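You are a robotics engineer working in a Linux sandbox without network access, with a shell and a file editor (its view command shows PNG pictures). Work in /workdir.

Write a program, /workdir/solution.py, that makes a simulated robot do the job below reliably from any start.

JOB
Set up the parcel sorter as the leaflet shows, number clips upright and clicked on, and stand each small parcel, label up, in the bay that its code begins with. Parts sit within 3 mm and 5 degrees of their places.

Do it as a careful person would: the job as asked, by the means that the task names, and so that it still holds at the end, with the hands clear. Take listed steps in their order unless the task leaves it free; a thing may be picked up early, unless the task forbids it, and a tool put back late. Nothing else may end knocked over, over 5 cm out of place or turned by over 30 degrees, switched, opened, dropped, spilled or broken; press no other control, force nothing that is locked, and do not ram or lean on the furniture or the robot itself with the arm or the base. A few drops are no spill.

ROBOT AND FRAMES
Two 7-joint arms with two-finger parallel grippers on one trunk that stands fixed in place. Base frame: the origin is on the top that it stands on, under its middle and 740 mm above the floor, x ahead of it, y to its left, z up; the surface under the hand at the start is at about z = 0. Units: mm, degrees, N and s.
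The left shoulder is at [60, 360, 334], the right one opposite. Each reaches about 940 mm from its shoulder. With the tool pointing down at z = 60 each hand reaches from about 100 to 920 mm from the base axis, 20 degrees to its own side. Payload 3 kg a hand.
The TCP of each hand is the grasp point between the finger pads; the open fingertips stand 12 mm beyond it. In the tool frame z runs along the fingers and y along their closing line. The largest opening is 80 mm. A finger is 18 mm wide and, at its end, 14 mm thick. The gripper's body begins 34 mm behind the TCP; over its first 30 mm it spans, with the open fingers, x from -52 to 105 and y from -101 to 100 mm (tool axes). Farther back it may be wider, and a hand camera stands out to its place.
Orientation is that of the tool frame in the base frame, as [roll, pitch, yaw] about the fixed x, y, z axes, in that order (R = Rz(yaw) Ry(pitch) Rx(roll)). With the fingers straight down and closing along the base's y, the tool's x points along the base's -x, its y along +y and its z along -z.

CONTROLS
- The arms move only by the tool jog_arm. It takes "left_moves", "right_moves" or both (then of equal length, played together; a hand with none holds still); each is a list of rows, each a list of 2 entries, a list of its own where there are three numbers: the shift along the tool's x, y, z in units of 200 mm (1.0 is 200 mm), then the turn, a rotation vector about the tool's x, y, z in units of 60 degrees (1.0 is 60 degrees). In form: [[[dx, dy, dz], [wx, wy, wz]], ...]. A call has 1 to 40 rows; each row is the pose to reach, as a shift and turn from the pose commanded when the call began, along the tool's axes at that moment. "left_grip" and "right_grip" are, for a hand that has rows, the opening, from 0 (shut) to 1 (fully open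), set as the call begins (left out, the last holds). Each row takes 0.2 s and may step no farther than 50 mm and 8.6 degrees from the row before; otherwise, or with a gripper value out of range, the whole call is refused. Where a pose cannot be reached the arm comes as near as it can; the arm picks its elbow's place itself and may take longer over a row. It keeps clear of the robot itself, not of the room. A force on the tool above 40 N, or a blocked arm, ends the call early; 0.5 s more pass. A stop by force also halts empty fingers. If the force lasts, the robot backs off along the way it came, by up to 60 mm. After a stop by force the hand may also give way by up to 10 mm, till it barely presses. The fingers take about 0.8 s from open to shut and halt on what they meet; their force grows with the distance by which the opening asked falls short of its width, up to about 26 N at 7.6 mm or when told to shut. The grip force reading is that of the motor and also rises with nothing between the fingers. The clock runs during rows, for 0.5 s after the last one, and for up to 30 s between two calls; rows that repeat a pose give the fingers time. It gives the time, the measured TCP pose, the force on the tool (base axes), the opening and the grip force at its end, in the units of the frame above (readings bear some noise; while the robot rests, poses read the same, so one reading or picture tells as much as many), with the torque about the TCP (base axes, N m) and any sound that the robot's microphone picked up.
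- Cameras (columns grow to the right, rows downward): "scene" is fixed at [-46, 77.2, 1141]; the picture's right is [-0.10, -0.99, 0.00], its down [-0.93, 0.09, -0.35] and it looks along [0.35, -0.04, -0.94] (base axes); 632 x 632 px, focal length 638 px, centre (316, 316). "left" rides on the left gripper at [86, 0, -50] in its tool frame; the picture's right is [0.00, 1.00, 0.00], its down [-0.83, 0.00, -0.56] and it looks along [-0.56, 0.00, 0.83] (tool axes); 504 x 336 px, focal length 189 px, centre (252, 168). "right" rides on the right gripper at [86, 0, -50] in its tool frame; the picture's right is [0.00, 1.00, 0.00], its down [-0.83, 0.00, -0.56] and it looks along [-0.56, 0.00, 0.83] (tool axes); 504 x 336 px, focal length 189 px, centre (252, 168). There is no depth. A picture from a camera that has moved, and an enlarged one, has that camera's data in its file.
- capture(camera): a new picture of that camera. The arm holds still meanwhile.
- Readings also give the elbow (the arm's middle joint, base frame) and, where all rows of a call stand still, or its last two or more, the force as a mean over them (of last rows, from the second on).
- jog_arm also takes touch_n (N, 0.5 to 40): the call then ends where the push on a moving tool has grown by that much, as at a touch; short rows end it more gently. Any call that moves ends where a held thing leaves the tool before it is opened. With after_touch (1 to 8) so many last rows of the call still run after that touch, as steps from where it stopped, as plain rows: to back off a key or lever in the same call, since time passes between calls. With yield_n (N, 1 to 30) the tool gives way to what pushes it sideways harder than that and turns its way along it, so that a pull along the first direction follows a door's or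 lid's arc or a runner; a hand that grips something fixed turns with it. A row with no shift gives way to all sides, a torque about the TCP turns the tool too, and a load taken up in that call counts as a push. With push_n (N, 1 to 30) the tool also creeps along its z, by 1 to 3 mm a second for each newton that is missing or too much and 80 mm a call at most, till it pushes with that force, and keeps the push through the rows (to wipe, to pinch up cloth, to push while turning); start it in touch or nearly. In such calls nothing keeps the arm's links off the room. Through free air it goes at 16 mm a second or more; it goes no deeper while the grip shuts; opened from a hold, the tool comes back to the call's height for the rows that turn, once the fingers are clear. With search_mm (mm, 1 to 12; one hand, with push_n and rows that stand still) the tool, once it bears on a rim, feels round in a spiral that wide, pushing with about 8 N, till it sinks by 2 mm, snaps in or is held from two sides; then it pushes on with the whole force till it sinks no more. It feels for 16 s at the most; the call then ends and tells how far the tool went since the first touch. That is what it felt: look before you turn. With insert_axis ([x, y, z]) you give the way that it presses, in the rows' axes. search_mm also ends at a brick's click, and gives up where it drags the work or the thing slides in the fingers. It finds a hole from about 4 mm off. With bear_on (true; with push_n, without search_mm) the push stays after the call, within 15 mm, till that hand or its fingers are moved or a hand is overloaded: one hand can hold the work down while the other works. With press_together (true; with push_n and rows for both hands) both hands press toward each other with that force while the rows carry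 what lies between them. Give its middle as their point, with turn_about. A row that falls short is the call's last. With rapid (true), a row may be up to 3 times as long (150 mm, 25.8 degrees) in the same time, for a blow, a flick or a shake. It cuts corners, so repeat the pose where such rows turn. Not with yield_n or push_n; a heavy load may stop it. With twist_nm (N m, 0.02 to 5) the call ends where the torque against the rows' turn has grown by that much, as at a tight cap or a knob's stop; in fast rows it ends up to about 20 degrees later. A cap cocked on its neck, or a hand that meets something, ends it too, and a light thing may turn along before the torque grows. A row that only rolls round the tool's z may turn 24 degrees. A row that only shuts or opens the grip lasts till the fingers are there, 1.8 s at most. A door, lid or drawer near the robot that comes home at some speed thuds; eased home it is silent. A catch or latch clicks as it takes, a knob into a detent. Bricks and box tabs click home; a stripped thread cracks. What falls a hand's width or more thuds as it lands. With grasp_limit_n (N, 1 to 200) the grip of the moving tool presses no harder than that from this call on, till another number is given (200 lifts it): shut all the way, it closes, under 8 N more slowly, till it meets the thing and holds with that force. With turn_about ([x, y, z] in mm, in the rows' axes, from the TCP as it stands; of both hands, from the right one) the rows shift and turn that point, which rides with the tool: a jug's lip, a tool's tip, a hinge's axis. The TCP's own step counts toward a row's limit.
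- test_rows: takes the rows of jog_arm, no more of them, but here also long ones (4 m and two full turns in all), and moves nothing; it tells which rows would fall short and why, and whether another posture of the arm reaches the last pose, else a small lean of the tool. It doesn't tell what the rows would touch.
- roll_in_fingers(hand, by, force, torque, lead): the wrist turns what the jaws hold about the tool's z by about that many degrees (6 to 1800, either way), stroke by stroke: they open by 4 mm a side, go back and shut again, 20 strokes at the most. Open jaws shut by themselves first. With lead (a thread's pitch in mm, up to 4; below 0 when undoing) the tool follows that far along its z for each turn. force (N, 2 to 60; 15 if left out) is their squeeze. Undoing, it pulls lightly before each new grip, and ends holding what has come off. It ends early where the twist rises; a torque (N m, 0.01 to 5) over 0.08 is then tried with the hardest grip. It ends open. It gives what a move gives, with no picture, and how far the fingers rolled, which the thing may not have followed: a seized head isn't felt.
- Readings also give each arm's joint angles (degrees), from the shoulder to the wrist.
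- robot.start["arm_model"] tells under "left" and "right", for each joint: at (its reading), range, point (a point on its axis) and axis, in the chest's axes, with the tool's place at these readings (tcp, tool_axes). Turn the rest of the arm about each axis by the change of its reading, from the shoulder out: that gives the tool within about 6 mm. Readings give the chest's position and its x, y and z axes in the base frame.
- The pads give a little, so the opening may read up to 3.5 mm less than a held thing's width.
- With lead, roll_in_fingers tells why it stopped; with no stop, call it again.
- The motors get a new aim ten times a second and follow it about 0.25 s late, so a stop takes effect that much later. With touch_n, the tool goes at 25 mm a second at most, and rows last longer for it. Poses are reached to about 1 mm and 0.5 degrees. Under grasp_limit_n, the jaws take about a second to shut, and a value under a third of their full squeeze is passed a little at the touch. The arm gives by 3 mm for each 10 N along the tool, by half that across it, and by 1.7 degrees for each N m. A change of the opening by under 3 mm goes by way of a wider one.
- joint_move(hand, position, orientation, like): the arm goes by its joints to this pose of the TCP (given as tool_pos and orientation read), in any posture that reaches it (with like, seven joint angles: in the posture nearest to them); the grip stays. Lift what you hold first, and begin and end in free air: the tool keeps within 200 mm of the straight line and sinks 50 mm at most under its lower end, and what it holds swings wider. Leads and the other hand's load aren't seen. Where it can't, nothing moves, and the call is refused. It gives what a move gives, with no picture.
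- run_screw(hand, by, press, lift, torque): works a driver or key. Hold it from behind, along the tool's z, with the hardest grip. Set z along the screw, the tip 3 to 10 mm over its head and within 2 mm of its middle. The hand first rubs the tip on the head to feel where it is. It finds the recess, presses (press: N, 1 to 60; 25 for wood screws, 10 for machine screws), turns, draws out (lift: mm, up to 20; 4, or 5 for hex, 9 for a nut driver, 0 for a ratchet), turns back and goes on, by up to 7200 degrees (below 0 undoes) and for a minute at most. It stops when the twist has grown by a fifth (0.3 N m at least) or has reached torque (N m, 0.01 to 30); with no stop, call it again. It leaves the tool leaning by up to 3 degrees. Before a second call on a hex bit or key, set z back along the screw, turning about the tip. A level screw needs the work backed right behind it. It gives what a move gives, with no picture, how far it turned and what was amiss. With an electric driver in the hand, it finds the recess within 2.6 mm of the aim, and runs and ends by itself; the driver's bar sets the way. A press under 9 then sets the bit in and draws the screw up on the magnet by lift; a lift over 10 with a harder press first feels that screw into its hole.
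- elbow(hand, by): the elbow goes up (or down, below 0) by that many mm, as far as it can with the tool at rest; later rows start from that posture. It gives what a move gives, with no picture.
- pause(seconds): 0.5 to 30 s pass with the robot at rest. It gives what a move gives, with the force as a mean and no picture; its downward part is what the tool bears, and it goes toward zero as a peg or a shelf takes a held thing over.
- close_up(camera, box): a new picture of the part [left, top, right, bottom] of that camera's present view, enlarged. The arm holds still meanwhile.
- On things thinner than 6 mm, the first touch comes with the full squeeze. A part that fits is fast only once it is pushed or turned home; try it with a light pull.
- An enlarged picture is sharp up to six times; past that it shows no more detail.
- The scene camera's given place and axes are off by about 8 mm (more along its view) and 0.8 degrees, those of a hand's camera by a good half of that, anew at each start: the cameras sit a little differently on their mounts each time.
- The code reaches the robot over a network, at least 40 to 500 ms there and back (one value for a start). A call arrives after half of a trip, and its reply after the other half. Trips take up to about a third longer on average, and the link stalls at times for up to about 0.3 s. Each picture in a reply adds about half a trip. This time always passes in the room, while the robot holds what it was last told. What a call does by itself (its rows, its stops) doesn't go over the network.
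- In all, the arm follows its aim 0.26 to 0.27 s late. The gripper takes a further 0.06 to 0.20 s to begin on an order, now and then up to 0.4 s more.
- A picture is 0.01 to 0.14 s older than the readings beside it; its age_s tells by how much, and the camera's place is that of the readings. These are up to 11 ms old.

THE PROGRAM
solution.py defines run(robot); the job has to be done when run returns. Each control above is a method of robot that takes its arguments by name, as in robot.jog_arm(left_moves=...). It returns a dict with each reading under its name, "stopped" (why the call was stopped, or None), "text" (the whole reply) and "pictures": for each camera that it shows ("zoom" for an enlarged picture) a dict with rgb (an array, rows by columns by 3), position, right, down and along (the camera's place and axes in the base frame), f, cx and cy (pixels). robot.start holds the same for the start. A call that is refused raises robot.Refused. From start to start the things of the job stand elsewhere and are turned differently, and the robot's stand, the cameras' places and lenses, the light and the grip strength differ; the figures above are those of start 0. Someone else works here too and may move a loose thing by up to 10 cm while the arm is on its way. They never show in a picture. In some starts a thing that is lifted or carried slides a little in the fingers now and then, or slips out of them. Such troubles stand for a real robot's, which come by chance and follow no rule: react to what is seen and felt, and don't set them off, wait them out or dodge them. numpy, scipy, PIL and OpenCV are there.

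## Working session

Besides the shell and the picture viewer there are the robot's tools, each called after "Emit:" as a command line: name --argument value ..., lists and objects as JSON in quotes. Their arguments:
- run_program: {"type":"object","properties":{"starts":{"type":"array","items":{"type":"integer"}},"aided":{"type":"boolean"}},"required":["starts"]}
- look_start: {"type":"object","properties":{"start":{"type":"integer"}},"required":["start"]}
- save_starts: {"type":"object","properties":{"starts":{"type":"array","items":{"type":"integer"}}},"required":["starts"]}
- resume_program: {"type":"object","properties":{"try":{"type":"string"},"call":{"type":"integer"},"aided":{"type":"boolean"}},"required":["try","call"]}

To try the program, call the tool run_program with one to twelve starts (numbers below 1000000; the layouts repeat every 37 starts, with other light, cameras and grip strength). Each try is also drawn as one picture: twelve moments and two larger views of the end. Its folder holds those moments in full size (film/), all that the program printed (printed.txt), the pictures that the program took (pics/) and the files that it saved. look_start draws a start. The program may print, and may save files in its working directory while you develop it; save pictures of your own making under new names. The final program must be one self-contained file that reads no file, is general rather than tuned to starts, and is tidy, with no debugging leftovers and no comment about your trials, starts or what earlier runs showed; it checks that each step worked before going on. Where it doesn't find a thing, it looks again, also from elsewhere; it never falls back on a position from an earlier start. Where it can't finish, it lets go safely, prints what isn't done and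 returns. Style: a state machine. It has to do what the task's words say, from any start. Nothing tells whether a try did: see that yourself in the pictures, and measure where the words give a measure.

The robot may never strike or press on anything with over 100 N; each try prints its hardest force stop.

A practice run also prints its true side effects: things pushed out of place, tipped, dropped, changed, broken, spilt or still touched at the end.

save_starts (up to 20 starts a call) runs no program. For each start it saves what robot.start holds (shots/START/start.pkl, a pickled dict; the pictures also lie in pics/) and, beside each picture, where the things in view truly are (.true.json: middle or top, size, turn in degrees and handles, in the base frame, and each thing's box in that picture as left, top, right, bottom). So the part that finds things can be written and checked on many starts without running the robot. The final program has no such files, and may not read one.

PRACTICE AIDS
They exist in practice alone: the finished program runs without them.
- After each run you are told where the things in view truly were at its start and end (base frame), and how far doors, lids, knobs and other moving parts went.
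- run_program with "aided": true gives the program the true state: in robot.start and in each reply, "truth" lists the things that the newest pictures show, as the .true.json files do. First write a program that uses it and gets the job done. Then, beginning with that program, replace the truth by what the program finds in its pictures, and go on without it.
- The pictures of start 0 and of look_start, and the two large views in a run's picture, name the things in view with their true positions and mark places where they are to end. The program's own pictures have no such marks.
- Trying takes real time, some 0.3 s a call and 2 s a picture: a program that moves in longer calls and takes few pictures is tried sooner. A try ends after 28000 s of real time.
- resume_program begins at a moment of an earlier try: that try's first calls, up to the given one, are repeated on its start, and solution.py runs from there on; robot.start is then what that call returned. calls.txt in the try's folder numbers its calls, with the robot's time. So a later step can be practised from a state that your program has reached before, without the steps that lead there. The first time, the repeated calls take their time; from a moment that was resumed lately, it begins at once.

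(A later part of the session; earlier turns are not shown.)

```bash
cd /workdir && ls && wc -l src/*.py && cat build.py ev.sh && ./ev.sh 049_start223 | tail -60
```

```text
S.pkl
__pycache__
arm.py
build.py
cal.py
core.py
core_sim.py
data.py
dev_c.py
dev_d.py
dev_drop.py
dev_e.py
dev_log.py
dev_q.py
dev_s.py
dev_survey.py
dev_x.py
digits.npy
ds.py
e.py
ed.py
ed2.py
ev.sh
fall.py
fall2.py
fallfit.pkl
falls.pkl
fit.py
fit2.py
flip.py
fv.py
grid.py
kin.py
lay.py
layouts.pkl
lib.py
mont.py
mont2.py
mount4.npy
mounts.pkl
p18.txt
p28.txt
pairs.pkl
pics
prof.py
pv.py
ref.py
runs
shots
show.py
sim.py
sim1.txt
sim2.txt
sim3.txt
sim4.txt
sim5.txt
sim6.txt
solution.py
src
src_bak1
start0
stats.py
t.py
t2.py
t3.py
tile.py
top.py
tr.sh
v
verdict.py
why.py
   103 src/a_geometry.py
   156 src/b_kit.py
   134 src/c_arm.py
   190 src/d_hand.py
   162 src/e_planner.py
   477 src/e_transfer.py
   151 src/f_edges.py
   236 src/g_looks.py
    60 src/h_mover.py
   268 src/i_eyes.py
   223 src/j_skills.py
   185 src/k_job.py
  2345 total
import glob,sys
src=''.join(open(f).read() for f in sorted(glob.glob('/workdir/src/[a-y]_*.py')))
extra=''.join(open(f).read() for f in sys.argv[1:])
open('/workdir/core.py','w').write(src)
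open('/workdir/solution.py','w').write((src+extra).rstrip()+'\n')
#!/bin/bash
# compact events
awk '/pic[0-9]/{p=$2} /^(plan|PRINT|hand_over)/{print p, $0}' runs/$1*/trace.txt | grep -v "Not done: [cp]" | sed -E "s/np\.(str_|float64)//g; s/([0-9]\.[0-9][0-9])[0-9]+/\1/g; s/short divider /S/g; s/long divider/L/g; s/PRINT //; s/Setback: //; s/[(')]//g; s/ +/ /g; s/goal.*//" | cut -c1-${W:-130}
pic27 plan S1 -> TS1 right grasp P[ 0. 0. 12.][180. 0. 180.] cost 1.4 pick 1.2 open 17 put 0.1 open 13 
pic29 plan S2 -> TS2 right grasp P[ 0. 0. 21.][180. 0. 180.] cost 2.1 pick 1.7 open 23 put 0.1 open 13 
pic31 plan S3 -> TS3 left grasp P[25. 0. 18.][180. 15. 0.] cost 6.6 pick 5.8 open 23 put 0.4 open 13 
pic32 S3 DROPPED.
pic40 NOTE [300.1 426.7 33.2 -0.1 0. 175.6] {ends: 0.57, rim: 0.37}
pic40 NOTE [297.9 483.6 -2.1 0.3 152.7 -95.2] {notch: -0.17, shape: 0.20}
pic45 NOTE [300.3 426.4 33. -0.2 0. 175.6] {ends: 0.59, rim: 0.37}
pic45 NOTE [310.1 483.7 -2.3 117.1 -0.1 0.1] {notch: -0.17, shape: 0.21}
pic50 NOTE [239.6 53.6 22.5 -0. -0. 89.9] {ends: 0.36, rim: 0.49}
pic50 plan S3 -> None cpu0.2
pic50 there is no way to move S3.
pic50 plan S4 -> TS4 left grasp P[25. 0. 18.][180. -15. 180.] cost 6.2 pick 5.3 open 23 put 0.4 open 13 
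pic52 plan S3 -> None cpu0.3
pic52 there is no way to move S3.
pic52 plan L -> TL right grasp P[ 0. 0. 18.][180. 0. 180.] cost 3.2 pick 3.0 open 23 put 0.1 open 13 
pic53 L DROPPED.
pic60 NOTE [323.7 105.9 40.8 0.1 -0.1 94.5] {ends: 0.64, rim: 0.62}
pic60 plan L -> TL right grasp P[ 0. 0. 12.][180. 0. 180.] cost 0.2 pick 0.1 open 23 put 0.1 open 13 
pic62 Not done: S3.
pic62 off
pic62 calls 318 pics 63 t 567.5
```

```bash
cd /workdir && cat src/e_transfer.py
```

```text
# ---------------------------------------------------------------------------- planning the transfers

CARRY_HEIGHT = {"short divider": 78, "long divider": 78, "clip": 84, "parcel": 98}  # of a part's foot
DIVIDER_LEAN = 7.0  # how far the long divider can lean in its holder
CLIP_LEANS = {X: 30, Y: 40}  # a clip that is let go at such a lean about an axis settles on its foot
LEAFLET_GIVES = (0, 12, 26)  # how far the hand may ease the leaflet back to make room
PITCHES = {0: 0, 15: 1, -15: 1.2, 25: 2, -25: 2.4, 35: 3, -35: 4, 45: 4.5, -45: 5, 55: 6}  # of the tool, with their costs
PUSHER = 5.0  # the opening with which a part is pushed
FINGERTIP_SWEEP = np.array([(x, y, 12) for x in (-9, 0, 9) for y in np.linspace(-0.5, 0.5, 25)])  # y in openings
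DEAR = 11.0  # a transfer that costs more is only made if nothing better is found
AWKWARD = 10.0  # for a pick that costs more, it may be better to make room or to push the part first
HOPELESS = 20.0  # the cost that stands for no way at all
MEETING_PLACES = ((330, 0, 250), (400, 0, 380))  # where one hand can pass a divider to the other
NEAR = 220.0  # parts that are closer together can be in the way of taking each other

# The turns that lay a box on each of its faces, upright first.
RESTS = [np.eye(3), turn(X, 90), turn(X, -90), turn(Y, 90), turn(Y, -90), turn(X, 180)]


@dataclass(eq=False)
class Grasp:
    tool: np.ndarray  # in the part's frame
    width: float
    cost: float
    tip: np.ndarray = field(default_factory=pose)  # how the part moves as the fingers shut, in its frame
    exact: bool = True


@dataclass(eq=False)
class Stance:
    """How an arm stands to take or leave a part: it comes straight down from hover to tool."""
    hand: object
    tool: np.ndarray
    up: np.ndarray  # aslant, for a part that leans
    lift: float
    joints: np.ndarray
    park: tuple  # where the other arm waits
    opening: float
    cost: float

    @property
    def hover(self):
        return shifted(self.tool, self.up * self.lift)


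@dataclass(eq=False)
class Transfer:
    part: Part
    grasp: Grasp
    pick: Stance
    goal: np.ndarray
    put: Stance
    cost: float
    final: bool = False
    give: float = 0
    onward: object = None  # the transfer of the other hand, where that takes the part over at the goal


def resting(part, rotation, x, y, level=0.0):
    return pose((x, y, level + np.abs(rotation[Z]) @ part.size / 2), rotation)


def upwards(at):
    """The direction of that axis of a pose which is nearest to the vertical, scaled to rise by 1."""
    axis = at[:3, np.argmax(np.abs(at[Z, :3]))]
    return axis / axis[Z]


def laid_flat(part, at, level=0.0):
    """The pose of a leaning part once it has dropped on its face."""
    righting = Rotation.align_vectors([(0, 0, 1)], [upwards(at)])[0].as_matrix()
    return resting(part, righting @ at[:3, :3], *at[:2, 3], level)


def turns_needed(part, rotation):
    """How many transfers it takes to stand a part upright; each turns it about the line between the fingers."""
    if rotation[Z, Z] > 0.7:
        return 0
    return 1 if abs(rotation[Z, X]) > 0.7 or (part.kind == "clip" and rotation[Z, Z] > -0.7) else 2


def next_rests(part, at, turning):
    """The rotations in which a part can be left after a transfer that turns it nearer to upright, or does not."""
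    left = turns_needed(part, at) - turning
    rests = [rest for rest in RESTS if turns_needed(part, rest) == left]
    if turning and part.kind == "clip":  # the hand cannot lean far enough so low down
        return [rest @ turn(axis, side * lean) for rest in rests for axis, lean in CLIP_LEANS.items() for side in (1, -1)
                if abs(rest[Z, axis]) < 0.5 and (axis == X or not left)]
    return rests


def grasps(part, at, few=False):
    """Ways to hold a part that rests at this pose, the most natural first; few leaves out the in-between ones."""
    up_axis = np.argmax(np.abs(at[Z, :3]))
    up, height = np.eye(3)[up_axis] * np.sign(at[Z, up_axis]), part.size[up_axis]
    if part.is_divider and up_axis == Z:
        depths = {6: 0, 0: 0.5, -3: 1}
        offsets = {0: 0, 25: 1, 50: 2.5} if part.kind == "short divider" else {0: 0, 30: 1, 60: 3}
    elif part.is_divider:  # near an end, so that the other hand can take it over
        depths, offsets = {-8.5: 0, -10.5: 1.5}, {offset: abs(offset - 80) / 20 for offset in range(36, 165, 6)}
    elif part.kind == "clip":
        depths, offsets = {4: 0, 1.5: 0.3, -2: 1}, {0: 0, 5: 1}
    else:
        depths, offsets = {10: 0, 4: 0.3, 0: 0.6, -2.5: 1.2}, {0: 0, 6: 0.2, 18: 1.5, 30: 3}
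    if few:
        depths, offsets = ({key: costs[key] for key in (min(costs), max(costs))} for costs in (depths, offsets))
    found = []
    for axis, side in itertools.product(range(3), (1, -1)):
        if axis == up_axis or part.size[axis] > FULLY_OPEN - 3:
            continue
        across = np.eye(3)[axis] * side
        level = np.column_stack([np.cross(up, across), across, -up])
        for depth, offset, pitch in itertools.product(depths, {*offsets, *(-o for o in offsets)}, PITCHES):
            if abs(offset) + 8 <= np.abs(level[:, X]) @ part.size / 2:
                tool = pose(up * (height / 2 - depth) + level[:, X] * offset, level @ turn(Y, pitch))
                found.append(Grasp(tool, part.size[axis], depths[depth] + offsets[abs(offset)] + PITCHES[pitch]))
    if part.is_divider and up_axis == Z:
        foot, lean = pose(-up * height / 2), np.degrees(np.arctan(at[Z, Y] / at[Z, Z]))
        leans = [-lean] if abs(lean) > 10 else [DIVIDER_LEAN, -DIVIDER_LEAN] * (part.kind == "long divider")
        found += [Grasp(g.tool, g.width, g.cost + 0.5, foot @ pose(rotation=turn(X, lean)) @ inverse(foot))
                  for g in found for lean in leans]
    return sorted(found, key=lambda grasp: grasp.cost)


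def rough_grasps(part, at, step=15):
    """Grasps of a clip askew or off its middle, which do to get it out of a tight place."""
    found, top = [], at[Z, 3] + np.abs(at[Z, :3]) @ part.size / 2
    leans = [(pitch, back) for pitch in PITCHES for back in (0, 9) if part.kind == "clip" and 2 * back <= abs(pitch) < 40]
    for yaw, depth, (pitch, back) in itertools.product(range(0, 360, step), (4, -2), leans):
        tool = inverse(at) @ flat(*at[:2, 3], top - depth, yaw) @ pose((back * np.sign(pitch), 0, 0), DOWN @ turn(Y, pitch))
        cost = 3 + (depth < 0) + PITCHES[pitch] + back / 4
        found += [Grasp(tool, 24, cost + abs(shift) / 15, pose(tool[:3, Y] * shift), exact=False) for shift in (0, 20, -20)]
    return sorted(found, key=lambda grasp: grasp.cost)


def pushers(part, at, way, step):
    """Tool poses behind a part from which the fingers can push it this way, with their costs, cheapest first."""
    top = at[Z, 3] + np.abs(at[Z, :3]) @ part.size / 2
    behind = at[:3, 3] * (1, 1, 0) - way * (np.abs(way @ at[:3, :3]) @ part.size / 2 + 5)
    path, found = flat(*behind, np.degrees(np.arctan2(way[Y], way[X]))), []
    for tilt, towards, spin in itertools.product(np.arange(0, 61, step / 2), range(0, 360, step), range(0, 360, step)):
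        rotation = turn(Z, towards) @ turn(Y, tilt) @ turn(Z, spin - towards) @ DOWN
        fingers = finger_points(PUSHER) @ rotation.T
        height = max(max(top - 16, 2) - fingers[:, Z].min(), 5.5 - (PALM @ rotation[Z]).min())
        if (tilt or not towards) and height + fingers[:, Z].min() < max(top - 7, 3):
            fingers = fingers[height + fingers[:, Z] < top + 2]
            ahead = fingers[:, X].max()
            front = fingers[fingers[:, X] > ahead - 2.5, Y]
            tool = path @ pose((-ahead, -(front.min() + front.max()) / 2, height), rotation)
            found.append((tool, tilt / 12 + 2 * max(0, 1 - np.ptp(front) / 24)))
    return sorted(found, key=lambda pusher: pusher[1])


class Planner:
    """Decides which part is moved next, with which grasp and to where."""

    def __init__(self, navigator):
        self.navigator, self.world, self.hands = navigator, navigator.world, navigator.hands

    def room(self, part, at, tool, obstacles, plays=(9, 6, 4, 2.5, 1.5), least_gap=0.3, width=None):
        """The opening and a cost for tightness, or None where the gripper does not fit."""
        palm = apply(tool, PALM)
        if palm[:, Z].min() < 5 or apply(tool, finger_points(20))[:, Z].min() < 1.4:
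            return None
        palm_gap = obstacles.clearance(palm, enough=14)
        if palm_gap < 2.5 or (np.abs(apply(inverse(at), palm)) < part.size / 2 + 3).all(1).any():
            return None
        if width is None:
            width = 2 * np.abs(apply(inverse(tool) @ at, corners(part.size))[:, Y]).max()
        options = []
        for play in plays:
            opening = round(min(width + 2 * play, FULLY_OPEN), 1)
            gap = obstacles.clearance(apply(tool, finger_points(opening)), enough=6)
            if gap > least_gap:
                tightness = (6 - gap) * 0.5 + max(0, min(6, plays[0]) - play) * 0.4
                options.append((tightness + 3 * max(0, least_gap + 1.2 - min(gap, play)), opening))
            if gap == 6:
                break
        if not options:
            return None
        cost, opening = min(options)
        return opening, cost + (14 - palm_gap) * 0.25

    @staticmethod
    def straddles(part, at, tool, opening, obstacles):
        """Whether the fingers would shut on something else together with the part."""
        swept = apply(tool, FINGERTIP_SWEEP * (1, opening, 1))
        beside = (np.abs(apply(inverse(at), swept)) > part.size / 2 + 1).any(1)
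        return beside.any() and obstacles.clearance(swept[beside], enough=1) < -0.5

    def stance(self, hand, part, at, tool, room, obstacles, limit, then=()):
        """How an arm can stand for a tool pose at a cost under the limit, or None."""
        opening, cost = room[0], room[1] + part.misgivings(hand, tool)
        up = upwards(at) if at is part.pose and abs(upwards(at) @ tool[:3, Y]) < 0.1 else np.eye(3)[Z]
        usual = max(45, CARRY_HEIGHT[part.kind] - apply(at, corners(part.size))[:, Z].min())
        for lift, extra in ((usual, 0), (48, 1.5))[:1 + (usual > 55)]:
            tools = [shifted(tool, up * lift), shifted(tool, up * lift / 2), *then, tool]
            found = cost + extra < limit and self.navigator.posture(hand, tools, obstacles, limit - cost - extra)
            if found:
                joints, park, strain = found
                return Stance(hand, tool, up, lift, joints, park, opening, cost + extra + strain)
        return None

    def picks(self, part, at, grasp, obstacles, limit):
        """The stances, of either hand and under the limit, for taking a part with a grasp."""
        tool = at @ grasp.tip @ grasp.tool
        able = [hand for hand in self.hands if hand.within_reach(tool)]
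        room = able and self.room(part, at, tool, obstacles)
        for hand in able if room and not self.straddles(part, at, tool, room[0], obstacles) else ():
            cost = room[1] + grasp.cost + 0.4 * (hand.parked is not None)
            stance = self.stance(hand, part, at, tool, (room[0], cost), obstacles, limit)
            if stance:
                yield stance

    def easiest(self, part, at, candidates, obstacles, limit):
        """The cheapest grasp and stance under the limit, or None."""
        best = None
        for grasp in candidates:
            for stance in self.picks(part, at, grasp, obstacles, limit) if grasp.cost + 1 < limit else ():
                if stance.cost < limit:
                    best, limit = (grasp, stance), stance.cost
        return best

    def hardness(self, part, at, obstacles, limit=HOPELESS):
        """About the cost of the easiest pick, up to the limit."""
        pick = self.easiest(part, at, grasps(part, at, few=True) + rough_grasps(part, at, 30), obstacles, limit)
        return pick[1].cost if pick else limit

    def tightness(self, part, obstacles):
        """The cost of the easiest way to fit the part in its place."""
        place, least = part.places(self.world.tray)[0], HOPELESS
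        for grasp, hand in itertools.product(grasps(part, place, few=True), self.hands):
            stance = grasp.cost + 0.5 < least and self.put(hand, part, place, grasp, obstacles, least - grasp.cost)
            if stance:
                least = min(least, grasp.cost + stance.cost)
        return least

    def crowding(self, at):
        """A cost for lying near the arms' bases, the mast or the bench's front edge."""
        room = [norm(at[:2, 3] - hand.arm.shoulder[:2]) - 300 for hand in self.hands]
        return -np.minimum(0, room + [norm(at[:2, 3]) - 180, at[X, 3] - 130]).sum() / 20

    def put(self, hand, part, goal, grasp, obstacles, limit):
        tool = goal @ grasp.tool
        room = tool[Z, Z] < -0.5 and hand.within_reach(tool) and self.room(part, goal, tool, obstacles, (4, 2.5, 1.5), -1.5)
        return self.stance(hand, part, goal, tool, room, obstacles, limit) if room else None

    def cheapest(self, part, picks, goals, obstacles, limit):
        """The best transfer under the limit from one of the picks to one of the goals, or None."""
        best = None
        for (grasp, pick), goal in itertools.product(picks, goals):
            put = pick.cost < limit and self.put(pick.hand, part, goal, grasp, obstacles, limit - pick.cost)
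            cost = pick.cost + put.cost + norm(put.joints - pick.joints) / 200 if put else np.inf
            if cost < limit:
                best, limit = Transfer(part, grasp, pick, goal, put, cost), cost
        return best

    def direct(self, part, at, obstacles, limit=HOPELESS):
        """The best way to fit an upright part with a single grasp, or None."""
        best, places = None, part.places(self.world.tray)
        for grasp in grasps(part, at):
            if grasp.cost + 2.5 > limit:
                break
            picks = [(grasp, stance) for stance in self.picks(part, at, grasp, obstacles, limit)]
            transfer = self.cheapest(part, picks, places, obstacles, limit)
            if transfer:
                best, limit = replace(transfer, final=True), transfer.cost
        return best

    def free_spots(self, part, site):
        """Places with room round them and away from a site, the handiest first; a part to be turned needs more room."""
        spots = lattice(260, 900, 20) + (420, 0, 0)
        gaps = self.world.obstacles([part]).add_columns(self.hands).clearance(spots[:, None], enough=200)
        gaps -= max(part.size) / 2
        reach = np.array([np.abs(norm(spots - hand.arm.shoulder * (1, 1, 0), axis=1) - 460) for hand in self.hands])
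        scores = reach.min(0) / 150 + np.maximum(0, reach.max(0) - 200) / 150
        scores -= np.minimum(gaps, 85) / 25 if part.upright else np.minimum(gaps, 130) / 12
        scores += (norm(spots - part.pose[:3, 3], axis=1) + norm(spots - self.world.tray[:3, 3], axis=1)) / 600
        if site is not None:
            loose = [other.pose[:2, 3] for other in self.world.parts if not (other is part or other.done or other.pose is None)]
            scores += sum(1.5 * (norm(spots[:, :2] - xy, axis=1) < 0.75 * NEAR) for xy in loose)
            gaps[norm(spots[:, :2] - site[:2, 3], axis=1) < NEAR] = 0
        chosen = []
        for index in np.argsort(scores):
            if gaps[index] > 25 and len(chosen) < 6 and all(norm(spots[index] - spot) > 110 for spot in chosen):
                chosen.append(spots[index])
        return chosen

    def suited(self, part, candidates, rests):
        """The grasps with which a part can be laid on the bare table in one of the rotations."""
        ends = [resting(part, rest, 0, 0) for rest in rests]
        return [grasp for grasp in candidates if (grasp.cost < 8 or not grasp.exact) and any(
            (end @ grasp.tool)[Z, Z] < -0.5 and self.room(part, end, end @ grasp.tool, Obstacles()) for end in ends)]

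    def good_picks(self, part, rests, obstacles):
        """The best pick of each sort from which the part can be laid in one of the rotations, the cheapest first."""
        sorts, at = {}, part.pose
        picks = [(grasp, stance) for grasp in self.suited(part, grasps(part, at), rests)
                 for stance in self.picks(part, at, grasp, obstacles, HOPELESS)]
        rough = self.easiest(part, at, self.suited(part, rough_grasps(part, at), rests), obstacles,
                             min([HOPELESS] + [stance.cost for _, stance in picks]))
        for grasp, stance in sorted(picks + [rough] * bool(rough), key=lambda pick: pick[1].cost):
            sort = (stance.hand, *np.round(grasp.tool[:3, Y]), *np.round(grasp.tool[:3, Z] * 3))
            sorts.setdefault(sort, (grasp, stance))
        return list(sorts.values())

    def onward_cost(self, part, at, obstacles, limit):
        """The cost of fitting a part from a pose, or of taking it there to turn it; infinite over the limit."""
        if turns_needed(part, at):
            candidates = self.suited(part, grasps(part, at), next_rests(part, at, True))
            found = self.easiest(part, at, candidates, obstacles, limit)
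            return found[1].cost if found else np.inf
        found = self.direct(part, at, obstacles, limit)
        return found.cost if found else np.inf

    def aside(self, part, obstacles, onwards=True, site=None):
        """A transfer to a free spot; onwards, to one from which the part can be fitted or is nearer to upright."""
        rests = next_rests(part, part.pose, onwards and turns_needed(part, part.pose) > 0)
        picks, best, least = self.good_picks(part, rests, obstacles), None, 40
        for count, spot in enumerate(self.free_spots(part, site) if picks else ()):
            goals = [resting(part, turn(Z, yaw) @ rest, *spot[:2]) for yaw in range(0, 360, 45) for rest in rests]
            options = filter(None, (self.cheapest(part, picks, [goal], obstacles, least) for goal in goals))
            for transfer in sorted(options, key=lambda transfer: transfer.cost)[:4]:
                onward = self.onward_cost(part, laid_flat(part, transfer.goal), obstacles, least - transfer.cost)
                cost = transfer.cost + (onward if onwards and part.upright else min(onward, 15))
                if cost < least:
                    best, least = transfer, cost
            if best and (least < picks[0][1].cost + (7 if count < 2 else 15)):
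                break
        return best and replace(best, cost=least + 2)

    def meeting(self, hands, pair, obstacles):
        """The pose of a divider in the air and the stances of two hands that hold it there with these grasps, or None."""
        mean = sum(grasp.tool[:3, Z] for grasp in pair) + (1e-3, 0, 0)
        level, best, least = Rotation.align_vectors([(0, 0, -1)], [mean])[0].as_matrix(), None, HOPELESS
        for place, rotation in itertools.product(MEETING_PLACES, turn(Z, range(0, 360, 30)) @ level):
            at, stances = pose(place, rotation), []
            for hand, grasp in zip(hands, pair):
                tool = at @ grasp.tool
                found = self.navigator.posture(hand, [tool @ pose((0, 0, -45)), tool], obstacles, least)
                stances += [Stance(hand, tool, -tool[:3, Z], 45, *found[:2], FULLY_OPEN, found[2])] if found else []
            if len(stances) == 2:
                arms = [stance.hand.arm.spheres(stance.joints) - np.r_[stance.up * stance.lift, 0] for stance in stances]
                cost = sum(stance.cost for stance in stances) + max(0, 30 - sphere_gap(*arms)) / 8
                if sphere_gap(*arms) > 1.5 * LEAST_GAP and cost < least:
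                    best, least = (at, *stances), cost
        return best

    def relay(self, part, obstacles):
        """A transfer in which one hand picks up a fallen divider, and the other takes it over and fits it."""
        place, best, least = part.places(self.world.tray)[0], None, 2 * HOPELESS
        if part.upright:
            return None
        picks = [(grasp, pick) for grasp in grasps(part, part.pose) for pick in self.picks(part, part.pose, grasp, obstacles, HOPELESS)]
        fits = [(grasp, goal, self.put(hand, part, goal, grasp, obstacles, DEAR))
                for grasp in grasps(part, place) * bool(picks) if grasp.tool[Z, 3] < 15 and grasp.tip[Z, Z] == 1
                for goal in part.places(self.world.tray) for hand in self.hands]
        options = [(pick.cost + second.cost + put.cost, first, pick, second, goal, put)
                   for (first, pick), (second, goal, put) in itertools.product(picks, fits) if put and put.hand is not pick.hand]
        for cost, first, pick, second, goal, put in sorted(options, key=lambda option: option[0]):
            if cost + 3 > least:
                break
            roomy = sphere_gap(gripper_spheres([first.tool]), gripper_spheres([second.tool])) > 2 * LEAST_GAP
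            found = roomy and self.meeting((pick.hand, put.hand), (first, second), obstacles)
            if found:
                at, giving, taking = found
                cost += (giving.cost + taking.cost) / 2
                if cost < least:
                    onward = Transfer(part, second, taking, goal, put, cost, final=True)
                    best, least = Transfer(part, first, pick, at, giving, cost, onward=onward), cost
        return best

    def pusher(self, part, way, distance, obstacles, limit, step):
        """The stance for a push, if there is one that costs less than the limit."""
        at, best = part.pose, None
        shifts = way * np.array([[0], [0.5], [1]]) * (distance + 5)
        for tool, cost in pushers(part, at, way, step):
            if cost + 1 > limit:
                break
            if not self.navigator.clears_feet([shifted(tool, shift) for shift in shifts]):
                continue
            rooms = (self.room(part, shifted(at, s), shifted(tool, s), obstacles, (PUSHER / 2,), width=0) for s in shifts)
            rooms, end = list(itertools.takewhile(bool, rooms)), shifted(tool, shifts[-1])
            for hand in self.hands if len(rooms) == len(shifts) else ():
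                stance = hand.within_reach(end) and self.stance(hand, part, at, tool, (PUSHER, max(rooms)[1] + cost),
                                                                obstacles, limit, [raised(end, 40), end])
                if stance:
                    best, limit = stance, stance.cost
        return best

    def shove(self, part, obstacles, limit=np.inf, steps=(30,)):
        """A push along the table after which the part is easier to take; its cost includes that of taking it."""
        at, ends = part.pose, []
        fixed = self.world.obstacles([part]).add_columns(self.hands)
        skin = apply(at, box_surface(-part.size / 2, part.size / 2, 10))
        least_gap = min(4, fixed.clearance(skin) - 0.5)
        face = at[:3, np.argmin(np.abs(at[Z, :3]))] * (1, 1, 0)
        for angle in range(0, 360, 30):
            way, askew = turn(Z, angle) @ face / norm(face), angle % 90 > 0
            for distance in (35, 70, 110)[:3 - askew]:
                goal = shifted(at, way * distance)
                if fixed.clearance(skin + way * distance) < least_gap or goal[X, 3] < min(at[X, 3] - 10, 90):
                    break
                cost = self.hardness(part, goal, obstacles) + self.crowding(goal) - self.crowding(at) + 2 * askew
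                ends.append((cost + distance / 100, way, distance, goal))
        best = None
        for step, (cost, way, distance, goal) in itertools.product(steps, sorted(ends, key=lambda end: end[0])):
            if cost >= limit or (step < steps[0] and limit < HOPELESS):
                continue
            stance = self.pusher(part, way, distance, obstacles, min(2 * (limit - cost), HOPELESS), step)
            if stance:
                limit = cost + stance.cost / 2
                best = Transfer(part, None, stance, goal, replace(stance, tool=shifted(stance.tool, way * (distance + 5))), limit)
        return best

    def carry(self, part):
        """The best transfer that takes a part to its place, or to a spot from which it can get there."""
        world, found = self.world, []
        by_leaflet = norm(apply(inverse(world.leaflet), part.pose[:3, 3]) / (110, 330, np.inf), np.inf) < 1
        for give, straight in itertools.product(LEAFLET_GIVES[:1 + 2 * by_leaflet], (True, False)):
            obstacles = world.obstacles([part], give)
            if straight:
                transfer = part.pose[Z, Z] > (0.7 if part.is_divider else 0.9) and self.direct(part, part.pose, obstacles)
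            else:
                transfer = self.relay(part, obstacles) if part.is_divider else self.aside(part, obstacles)
            if transfer:
                found.append(replace(transfer, give=give, cost=transfer.cost + give / 8))
                if found[-1].cost < DEAR:
                    break
        return min(found, key=lambda transfer: transfer.cost, default=None)

    def clear_away(self, part, site):
        obstacles = self.world.obstacles([part])
        return self.aside(part, obstacles, False, site) or self.shove(part, obstacles)

    def make_room(self, part, site, measure, needed):
        """A transfer of a part that is in the way at a site, if that is worth it; if needed, even of a fitted parcel."""
        now = measure(self.world.obstacles([part]))
        needed = needed or now >= HOPELESS
        movable = [other for other in self.world.parts if not (other is part or other.is_divider or other.pose is None)
                   and (not other.done or (needed and other.kind == "parcel"))]
        near = sorted((other for other in movable if difference(other.pose, site)[0] < NEAR),
                      key=lambda other: (other.done, difference(other.pose, site)[0]))
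        for group in [[other] for other in near] + [near[:count] for count in range(2, len(near) + 1)]:
            gain = now - measure(self.world.obstacles([part, *group]))
            transfer = gain > 3 and self.clear_away(group[-1], site)
            if transfer and (needed or transfer.pick.cost / 2 + 2 < gain):
                return transfer
        return None

    def plan(self, part):
        """The next transfer on behalf of a part, or None."""
        place = part.places(self.world.tray)[0]
        helper = self.make_room(part, place, lambda obstacles: self.tightness(part, obstacles), False)
        transfer = helper or self.carry(part)
        if not part.upright and not part.is_divider:
            transfer = transfer or self.aside(part, self.world.obstacles([part]), onwards=False)
        if helper or (transfer and (transfer.pick.cost < AWKWARD or not part.upright)):
            return transfer
        helper = self.make_room(part, part.pose, lambda obstacles: self.hardness(part, part.pose, obstacles), not transfer)
        if not helper and not (part.is_divider and part.upright):
            limit, steps = (transfer.pick.cost - 6, (30,)) if transfer else (np.inf, (30, 15))
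            helper = self.shove(part, self.world.obstacles([part]), limit, steps)
        skin = apply(part.pose, corners(part.size))
        return helper or transfer or self.make_room(part, part.pose, lambda obstacles: -obstacles.clearance(skin, 0, 100), True)

    def shut_in(self, part, others):
        """The other parts that are much harder to take once this one is in its place."""
        place, found = part.places(self.world.tray)[0], []
        for other in others if not part.is_divider else ():
            if other is not part and other.pose is not None and difference(other.pose, place)[0] < NEAR:
                obstacles = self.world.obstacles([part, other])
                before = self.hardness(other, other.pose, obstacles)
                if self.hardness(other, other.pose, obstacles.add_box(place, part.size)) > max(before + 2, 6):
                    found.append(other)
        return found
```

```bash
cd /workdir && cat src/k_job.py src/j_skills.py
```

```text
# ---------------------------------------------------------------------------- the job

PATIENCE = 8  # setbacks with one part before it is given up


class Job:
    """The state machine. Each state is a method that returns the next state."""

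    def __init__(self, robot):
        readings = dict(robot.start)
        self.hands = [Hand(robot, name, readings) for name in ("left", "right")]
        self.world = World()
        navigator = Navigator(self.world, self.hands)
        self.planner, self.mover = Planner(navigator), Mover(navigator)
        self.eyes = Eyes(self.mover)
        self.skills = Skills(self.eyes)
        self.part, self.transfer = None, None
        self.false_starts, self.inspections = 0, 0

    def run(self):
        state = self.raise_hands
        while state:
            try:
                state = state()
            except Setback as setback:
                print(f"Setback: {setback}.")
                state = self.after_slip if isinstance(setback, Slip) else self.after_setback(state)
        for part in self.world.parts:
            if not part.done:
                print(f"Not done: {part}.")

    def after_setback(self, state):
        if state == self.finish:
            return None
        if self.part is None:
            self.false_starts += 1
            return self.raise_hands if self.false_starts < 3 else self.finish
        self.part.setbacks += 1
        if state in (self.take, self.push, self.hand_over, self.put):
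            stance = self.transfer.put if state == self.put else self.transfer.pick
            self.transfer.part.failures.append((stance.hand, stance.tool))
            return self.recover
        return {self.recover: self.give_way, self.give_way: self.look_again}.get(state, self.choose)

    def raise_hands(self):
        for hand in self.hands:
            hand.jog(raised(hand.aim, max(1, 380 - hand.aim[Z, 3])), step=45)
        return self.find_tray

    def find_tray(self):
        self.eyes.find_tray()
        return self.calibrate

    def calibrate(self):
        for hand in sorted(self.hands, key=lambda hand: hand.parked is not None):
            self.eyes.photograph_tray(hand)
        self.eyes.calibrate()
        return self.survey

    def survey(self):
        self.eyes.find_leaflet()
        self.eyes.survey()
        self.world.surveyed = True
        return self.choose

    def choose(self):
        """Picks the next part of the leaflet's first unfinished step."""
        self.heed_pops()
        to_do = [part for part in self.world.parts if not part.done and part.setbacks < PATIENCE]
        if not to_do:
            return self.inspect
        self.part = next((part for part in to_do if part.pose is None), None)
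        if self.part:
            return self.find_part
        step = sorted((part for part in to_do if part.step == to_do[0].step),
                      key=lambda part: (part.is_divider and not part.upright, part.setbacks // 3))
        self.part = next((part for part in step if not self.planner.shut_in(part, step)), step[0])
        return self.plan

    def heed_pops(self):
        """A clip that was heard to come loose has to be put on again."""
        for hand, clip in itertools.product(self.hands, self.world.parts):
            if clip.kind == "clip" and clip.done and any(difference(clip.pose, at)[0] < 90 for at in hand.pops):
                print(f"Setback: {clip} may have come loose.")
                clip.done = False
        for hand in self.hands:
            hand.pops.clear()

    def find_part(self):
        (self.eyes.find_divider if self.part.is_divider else self.eyes.find_again)(self.part)
        if self.part.pose is None:
            self.part.setbacks += 3
            raise Setback(f"{self.part} is not to be seen")
        return self.choose

    def plan(self):
        shut_in = self.planner.shut_in(self.part, [part for part in self.world.parts if not part.done])
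        place = self.part.places(self.world.tray)[0]
        self.transfer = (shut_in and self.planner.clear_away(shut_in[0], place)) or self.planner.plan(self.part)
        self.part.transfers += 1
        if self.transfer is None or self.part.transfers > 3 * PATIENCE:
            self.part.setbacks += 2
            raise Setback(f"there is no way to move {self.part}")
        return self.take if self.transfer.grasp else self.push

    def push(self):
        self.skills.push(self.transfer)
        return self.check

    def take(self):
        self.skills.take(self.transfer)
        return self.hand_over if self.transfer.onward else self.put

    def hand_over(self):
        self.skills.hand_over(self.transfer)
        self.transfer = replace(self.transfer.onward, pick=self.transfer.onward.put)  # there is no way back
        self.mover.go(self.transfer.put)
        self.transfer.part.pose = self.transfer.goal
        return self.put

    def put(self):
        self.skills.put(self.transfer.put, self.transfer.goal, self.transfer.final)
        return self.check

    def check(self):
        """Looks at the part that was just left, and at the leaflet if that was eased back."""
        transfer, part, hand = self.transfer, self.transfer.part, self.transfer.pick.hand
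        hand.open()
        if not self.eyes.confirm(hand, part):
            self.eyes.measure([part])
        part.done = transfer.final and part.fits(self.world.tray)
        if transfer.give:
            self.eyes.find_leaflet()
        if transfer.final and not part.done:
            raise Setback(f"{part} does not sit as it should")
        return self.choose

    def recover(self):
        """Takes a part that is still held back to where it came from, or draws the empty hand up."""
        transfer, part, hand = self.transfer, self.transfer.part, self.transfer.pick.hand
        if hand.part:
            self.skills.put(transfer.pick, part.pose, final=False)
            if part.is_divider:
                part.forget(part.pose)
        else:
            hand.grip(max(hand.width, transfer.pick.opening), hold=2)
            hand.jog(raised(hand.aim, max(1, transfer.pick.hover[Z, 3] - hand.aim[Z, 3])), step=12)
        return self.look_again

    def after_slip(self):
        hand = self.transfer.pick.hand
        hand.jog(raised(hand.aim, max(1, 130 - hand.aim[Z, 3])), step=12)
        return self.look_again

    def give_way(self):
        hand = self.transfer.pick.hand
        if hand.part:
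            self.skills.set_down(hand)
        return self.look_again

    def look_again(self):
        self.transfer.pick.hand.open()
        part = self.transfer.part
        self.eyes.recheck(part.last_place if part.pose is None else part.pose[:3, 3])
        return self.choose

    def inspect(self):
        """Measures all clips and parcels in the tray once more; any that is amiss is done again."""
        self.inspections += 1
        fitted = [part for part in self.world.parts if part.done and not part.is_divider]
        if self.inspections > 3:
            return self.finish
        self.eyes.measure(fitted)
        for part in fitted:
            part.done = part.fits(self.world.tray)
        return self.finish if all(part.done for part in fitted) else self.choose

    def finish(self):
        for hand in self.hands:
            self.mover.park(hand, PARKS[0])
        return None


def run(robot):
    Job(robot).run()
# ---------------------------------------------------------------------------- handling parts

IN_GRIP = np.array([1, 0, 1, 0, 1, 0])  # the shifts and turns of a part that shut fingers leave free
# Sideways trials in the tool's frame when a part meets a rim on its way in.
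FEELERS = ((0, 0), (1.5, 0), (-1.5, 0), (0, 1.2), (0, -1.2), (3, 0), (-3, 0))
SPRING = 16.0  # the fingers open by this much for a moment whenever they let go
SLOT_DEPTH, PEG_HEIGHT = WALL_TOP - FLOOR, PEG_TOP - WALL_TOP


class Skills:
    """Takes, pushes and fits parts, checking each step."""

    def __init__(self, eyes):
        self.eyes, self.mover, self.world = eyes, eyes.mover, eyes.world
        self.first_sight = None  # how the camera showed the held part before any slide

    def reach(self, transfer):
        """Checks that the part is still there and brings the fingers down to it."""
        part, stance, hand = transfer.part, transfer.pick, transfer.pick.hand
        hand.open()
        self.mover.go(stance)
        expected = part.pose
        if not self.eyes.confirm(hand, part) or max(difference(part.pose, expected)) > 5:
            raise Setback(f"{part} is not where it was")
        tool = part.pose @ inverse(expected) @ stance.tool
        hand.jog(shifted(tool, stance.up * stance.lift), hold=3, opening=stance.opening)
        nudges = 3 if transfer.give else 0  # the leaflet slides back in jerks
        for height in (3, 0)[:2 - (part.is_divider and not part.upright)]:
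            while hand.jog(shifted(tool, stance.up * height), step=5, touch_n=12 if transfer.give else 5)["stopped"]:
                nudges -= 1
                if nudges < 0 or norm(hand.force) > 6:
                    raise Setback(f"the hand met something on its way to {part}")
        if not hand.arrived(hand.aim):
            raise Setback(f"the {hand.name} arm does not reach {part}")
        if part.is_divider and not part.upright and self.sink(hand, tool[Z, 3] - 3, 2.5):  # so flat that the tips must touch down
            hand.jog(raised(hand.aim, min(hand.force[Z], 15) * 0.3))
        return tool

    def push(self, transfer):
        stance, hand = transfer.pick, transfer.pick.hand
        way = transfer.put.tool[:3, 3] - stance.tool[:3, 3]
        self.reach(transfer)
        hand.jog(shifted(hand.aim, way), step=5, touch_n=8)
        hand.jog(shifted(hand.aim, -4 * way / norm(way)))
        hand.jog(raised(hand.aim, stance.lift), step=12)
        transfer.part.pose = transfer.goal

    def take(self, transfer):
        part, grasp, hand = transfer.part, transfer.grasp, transfer.pick.hand
        tool = self.reach(transfer)
        hand.grip(0)
        if abs(hand.width + 1 - grasp.width) > (3 if grasp.exact else 12):
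            raise Setback(f"the fingers did not shut on {part}")
        miss = untwist(inverse(hand.tool) @ tool)
        hand.part, hand.held, hand.held_width = part, twist(miss * IN_GRIP) @ inverse(grasp.tool), hand.width
        self.first_sight = self.eyes.held_pose(hand, hand.held)
        if difference(self.first_sight, hand.held)[0] > 3:
            hand.held = self.first_sight
        hand.jog(shifted(hand.aim, transfer.pick.up * transfer.pick.lift), step=12)

    def hand_over(self, transfer):
        """Holds a divider out to the other hand, which takes it by its top edge."""
        part, giving, taking = transfer.part, transfer.put, transfer.onward.pick
        giver, taker, origin = giving.hand, taking.hand, transfer.part.pose
        self.mover.go(giving)
        giver.jog(giving.tool, step=12)
        taker.open()
        part.pose = giver.tool @ giver.held
        tool = part.pose @ transfer.onward.grasp.tool
        there = self.mover.travel(taker, taking.joints)
        if there and not taker.jog(tool, step=5, touch_n=5)["stopped"] and taker.arrived(tool):
            taker.grip(0)
        if abs(taker.width + 1 - part.size[Y]) > 3:
            part.pose = origin
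            taker.open()
            if there:
                taker.jog(taking.hover, step=12)
            raise Setback(f"the {taker.name} hand did not get hold of {part}")
        taker.held = twist(untwist(inverse(taker.tool) @ tool) * IN_GRIP) @ inverse(transfer.onward.grasp.tool)
        taker.part, taker.held_width, giver.part, self.first_sight = part, taker.width, None, taker.held
        giver.open()
        giver.jog(giving.hover, step=12)

    def follow_slide(self, hand):
        """Looks whether the part has slid in the fingers, and allows for it."""
        sight = self.eyes.held_pose(hand, self.first_sight)
        slide = untwist(sight @ inverse(self.first_sight)) * IN_GRIP
        if np.abs(slide).max() > 2 and self.eyes.print_moved(hand, self.first_sight, sight):
            hand.held, self.first_sight = twist(slide) @ hand.held, sight

    def put(self, stance, goal, final):
        """Carries the held part to the goal and leaves it there."""
        hand, part = stance.hand, stance.hand.part
        self.mover.go(stance)
        fit = self.stand if not final or part.kind == "parcel" else self.slot_in if part.is_divider else self.click_on
        feeler = 0
        for _ in range(len(FEELERS) + 2 if final else 3):
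            self.follow_slide(hand)
            tool = goal @ inverse(hand.held) @ pose((*FEELERS[feeler % len(FEELERS)], 0))
            berth = self.berth(hand, tool) if final and part.kind == "parcel" else np.zeros(3)
            if berth.any():
                self.approach(hand, tool, 5)
            if fit(hand, shifted(tool, berth)) or (feeler and not final and self.bears(hand, tool)):
                self.let_go(hand, 0 if berth.any() else stance.opening, stance.lift, -berth)
                part.pose = goal if final or goal is part.pose else laid_flat(part, goal)
                if hand.pops and final and part.kind == "clip":
                    self.press_home(hand, part)
                return
            feeler += not self.feel_end(hand)
            hand.jog(raised(hand.aim, 10))
        raise Setback(f"{part} does not go into its place")

    @staticmethod
    def bears(hand, tool):
        """Whether a part that came down too early has only slid in the fingers, so that it can be left there."""
        return not hand.part.is_divider and hand.tool[Z, 3] - tool[Z, 3] < max(hand.part.size) / 2

    def berth(self, hand, tool):
        """The shift towards the tray's wall at which a parcel can be let go without a finger pushing its neighbour."""
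        tray, part = self.world.tray, hand.part
        x = (inverse(tray) @ tool @ hand.held)[X, 3]
        shifts = np.linspace(0, tray[:3, X] * np.sign(x) * max(0, WALL_FACE - abs(x) - part.size[Y] / 2 - 1.2), 6)
        gaps = self.world.obstacles([part]).clearance(apply(raised(tool, -2), finger_points(hand.width + SPRING)) + shifts[:, None])
        return shifts[np.argmax(gaps >= 0) if gaps[-1] >= 0 else -1]

    def approach(self, hand, tool, height):
        """Brings the held part to a height over its place, unless it touches something first."""
        level = max(hand.aim[Z, 3] - tool[Z, 3], height)
        hand.jog(raised(tool, level))
        if level > height + 1:
            hand.jog(raised(tool, height), step=5, touch_n=3)

    def sink(self, hand, bottom, push, tilt=np.inf):
        """Goes down in short steps, giving way sideways. Tells whether the part bore on something on the way."""
        while hand.aim[Z, 3] > bottom:
            sideways = hand.force * (1, 1, 0)
            if hand.jog(shifted(hand.aim, 0.15 * sideways * (norm(sideways) > 2.5) - (0, 0, 2.5)), hold=2)["stopped"]:
                raise Setback(f"the {hand.name} arm does not move smoothly here")
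            if hand.force[Z] > push or abs(hand.moment @ hand.tool[:3, Y]) > tilt:
                return True
        return False

    def stand(self, hand, tool):
        """Stands the held part on the table or the tray's floor, afresh if it comes down off its mark."""
        loose = hand.part.is_divider  # it has to be pressed level, and may have slid in the fingers unseen
        self.approach(hand, tool, 14 if loose else 5)
        for again in range(4):
            if again:
                hand.jog(raised(tool, 2))
            self.sink(hand, tool[Z, 3] - 12, 7 if loose else 2.5)
            miss = hand.tool[:3, 3] - tool[:3, 3]
            if miss[Z] > 3 or norm(miss[:2]) < 0.8 or loose:
                break
        return miss[Z] < (8.5 if loose else 3)

    def slot_in(self, hand, tool):
        """Lowers a divider into its slots, with a light touch where its ends enter them."""
        self.approach(hand, tool, SLOT_DEPTH + 6)
        if not self.sink(hand, tool[Z, 3] + SLOT_DEPTH - 7, 4, tilt=160):
            self.sink(hand, tool[Z, 3] - 12, 8)
        return hand.tool[Z, 3] < tool[Z, 3] + 9

    def feel_end(self, hand):
        """If one end of a short divider bears on a wall, that end is farther out than was thought."""
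        force = hand.force
        bearing = hand.tool[:3, 3] + np.cross(force, hand.moment) / max(force @ force, 1)
        along = apply(inverse(hand.tool @ hand.held), bearing)[X]
        caught = hand.part.kind == "short divider" and abs(along) > 30
        if caught:
            hand.held = hand.held @ pose((1.6 * np.sign(along), 0, 0))
        return caught

    def click_on(self, hand, tool):
        """Presses a clip on its peg, and tells whether it was heard to snap home."""
        self.approach(hand, tool, PEG_HEIGHT + 5)
        if self.sink(hand, tool[Z, 3] + PEG_HEIGHT - 2, 9) and hand.tool[Z, 3] > tool[Z, 3] + PEG_HEIGHT - 1.5:
            return False
        hand.pops.clear()
        heard, seat = "", raised(hand.aim, tool[Z, 3] - hand.aim[Z, 3])
        for height in (4.5, 1.5, -2.5):
            reply = hand.jog(raised(seat, height), step=1.5, touch_n=20)
            heard += str(reply.get("heard"))
            if reply["stopped"]:
                break
        return "snap" in heard

    def press_home(self, hand, clip):
        """Presses with the shut fingertips on a clip that came loose as it was let go."""
        hover, tips = hand.aim, finger_points(0) @ hand.aim[:3, :3].T
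        tips = tips[tips[:, Z] < tips[:, Z].min() + 1.5].mean(0)
        touch = pose(apply(clip.pose, (0, 0, clip.size[Z] / 2)) - tips, hover[:3, :3])
        hand.grip(0)
        hand.jog(raised(touch, max(8, hover[Z, 3] - touch[Z, 3])))
        hand.jog(raised(touch, 8), step=12)
        if "snap" in str(hand.jog(raised(touch, -6), step=1.5, touch_n=15).get("heard")):
            hand.pops.clear()
        hand.jog(raised(touch, 8), step=5)
        hand.jog(hover)

    def let_go(self, hand, opening, lift, slide=np.zeros(3)):
        """Opens the fingers, slides the part with one of them if need be, and draws the hand up."""
        part, kept = hand.part, 8 * (hand.part.kind == "clip")  # a clip stays pressed down, or the fingers might lift it
        top = apply(hand.tool @ hand.held, corners(part.size))[:, Z].max()
        hand.jog(raised(hand.aim, np.clip(hand.force[Z] - kept, 0, 15) * 0.25))
        hand.grip(max(opening, hand.width + 3.4), hold=2)
        hand.part = None
        if slide.any():
            play = slide / norm(slide) * (hand.width - hand.held_width) / 2
            hand.jog(raised(hand.aim, top - 9.5 - apply(hand.aim, finger_points(0))[:, Z].min()))  # the tips are thinnest
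            hand.jog(shifted(hand.aim, slide + play), step=2)
            hand.jog(shifted(hand.aim, -play))
        hand.jog(raised(hand.aim, 4))
        hand.jog(raised(hand.aim, lift - 4), step=12)
        hand.open()

    def set_down(self, hand):
        """Leaves the held part on whatever lies below it."""
        part = hand.part
        hand.jog(raised(hand.aim, 14 - hand.aim[Z, 3]), step=12, touch_n=4)
        part.forget(hand.tool)
        self.let_go(hand, hand.width + 10, 80)
```

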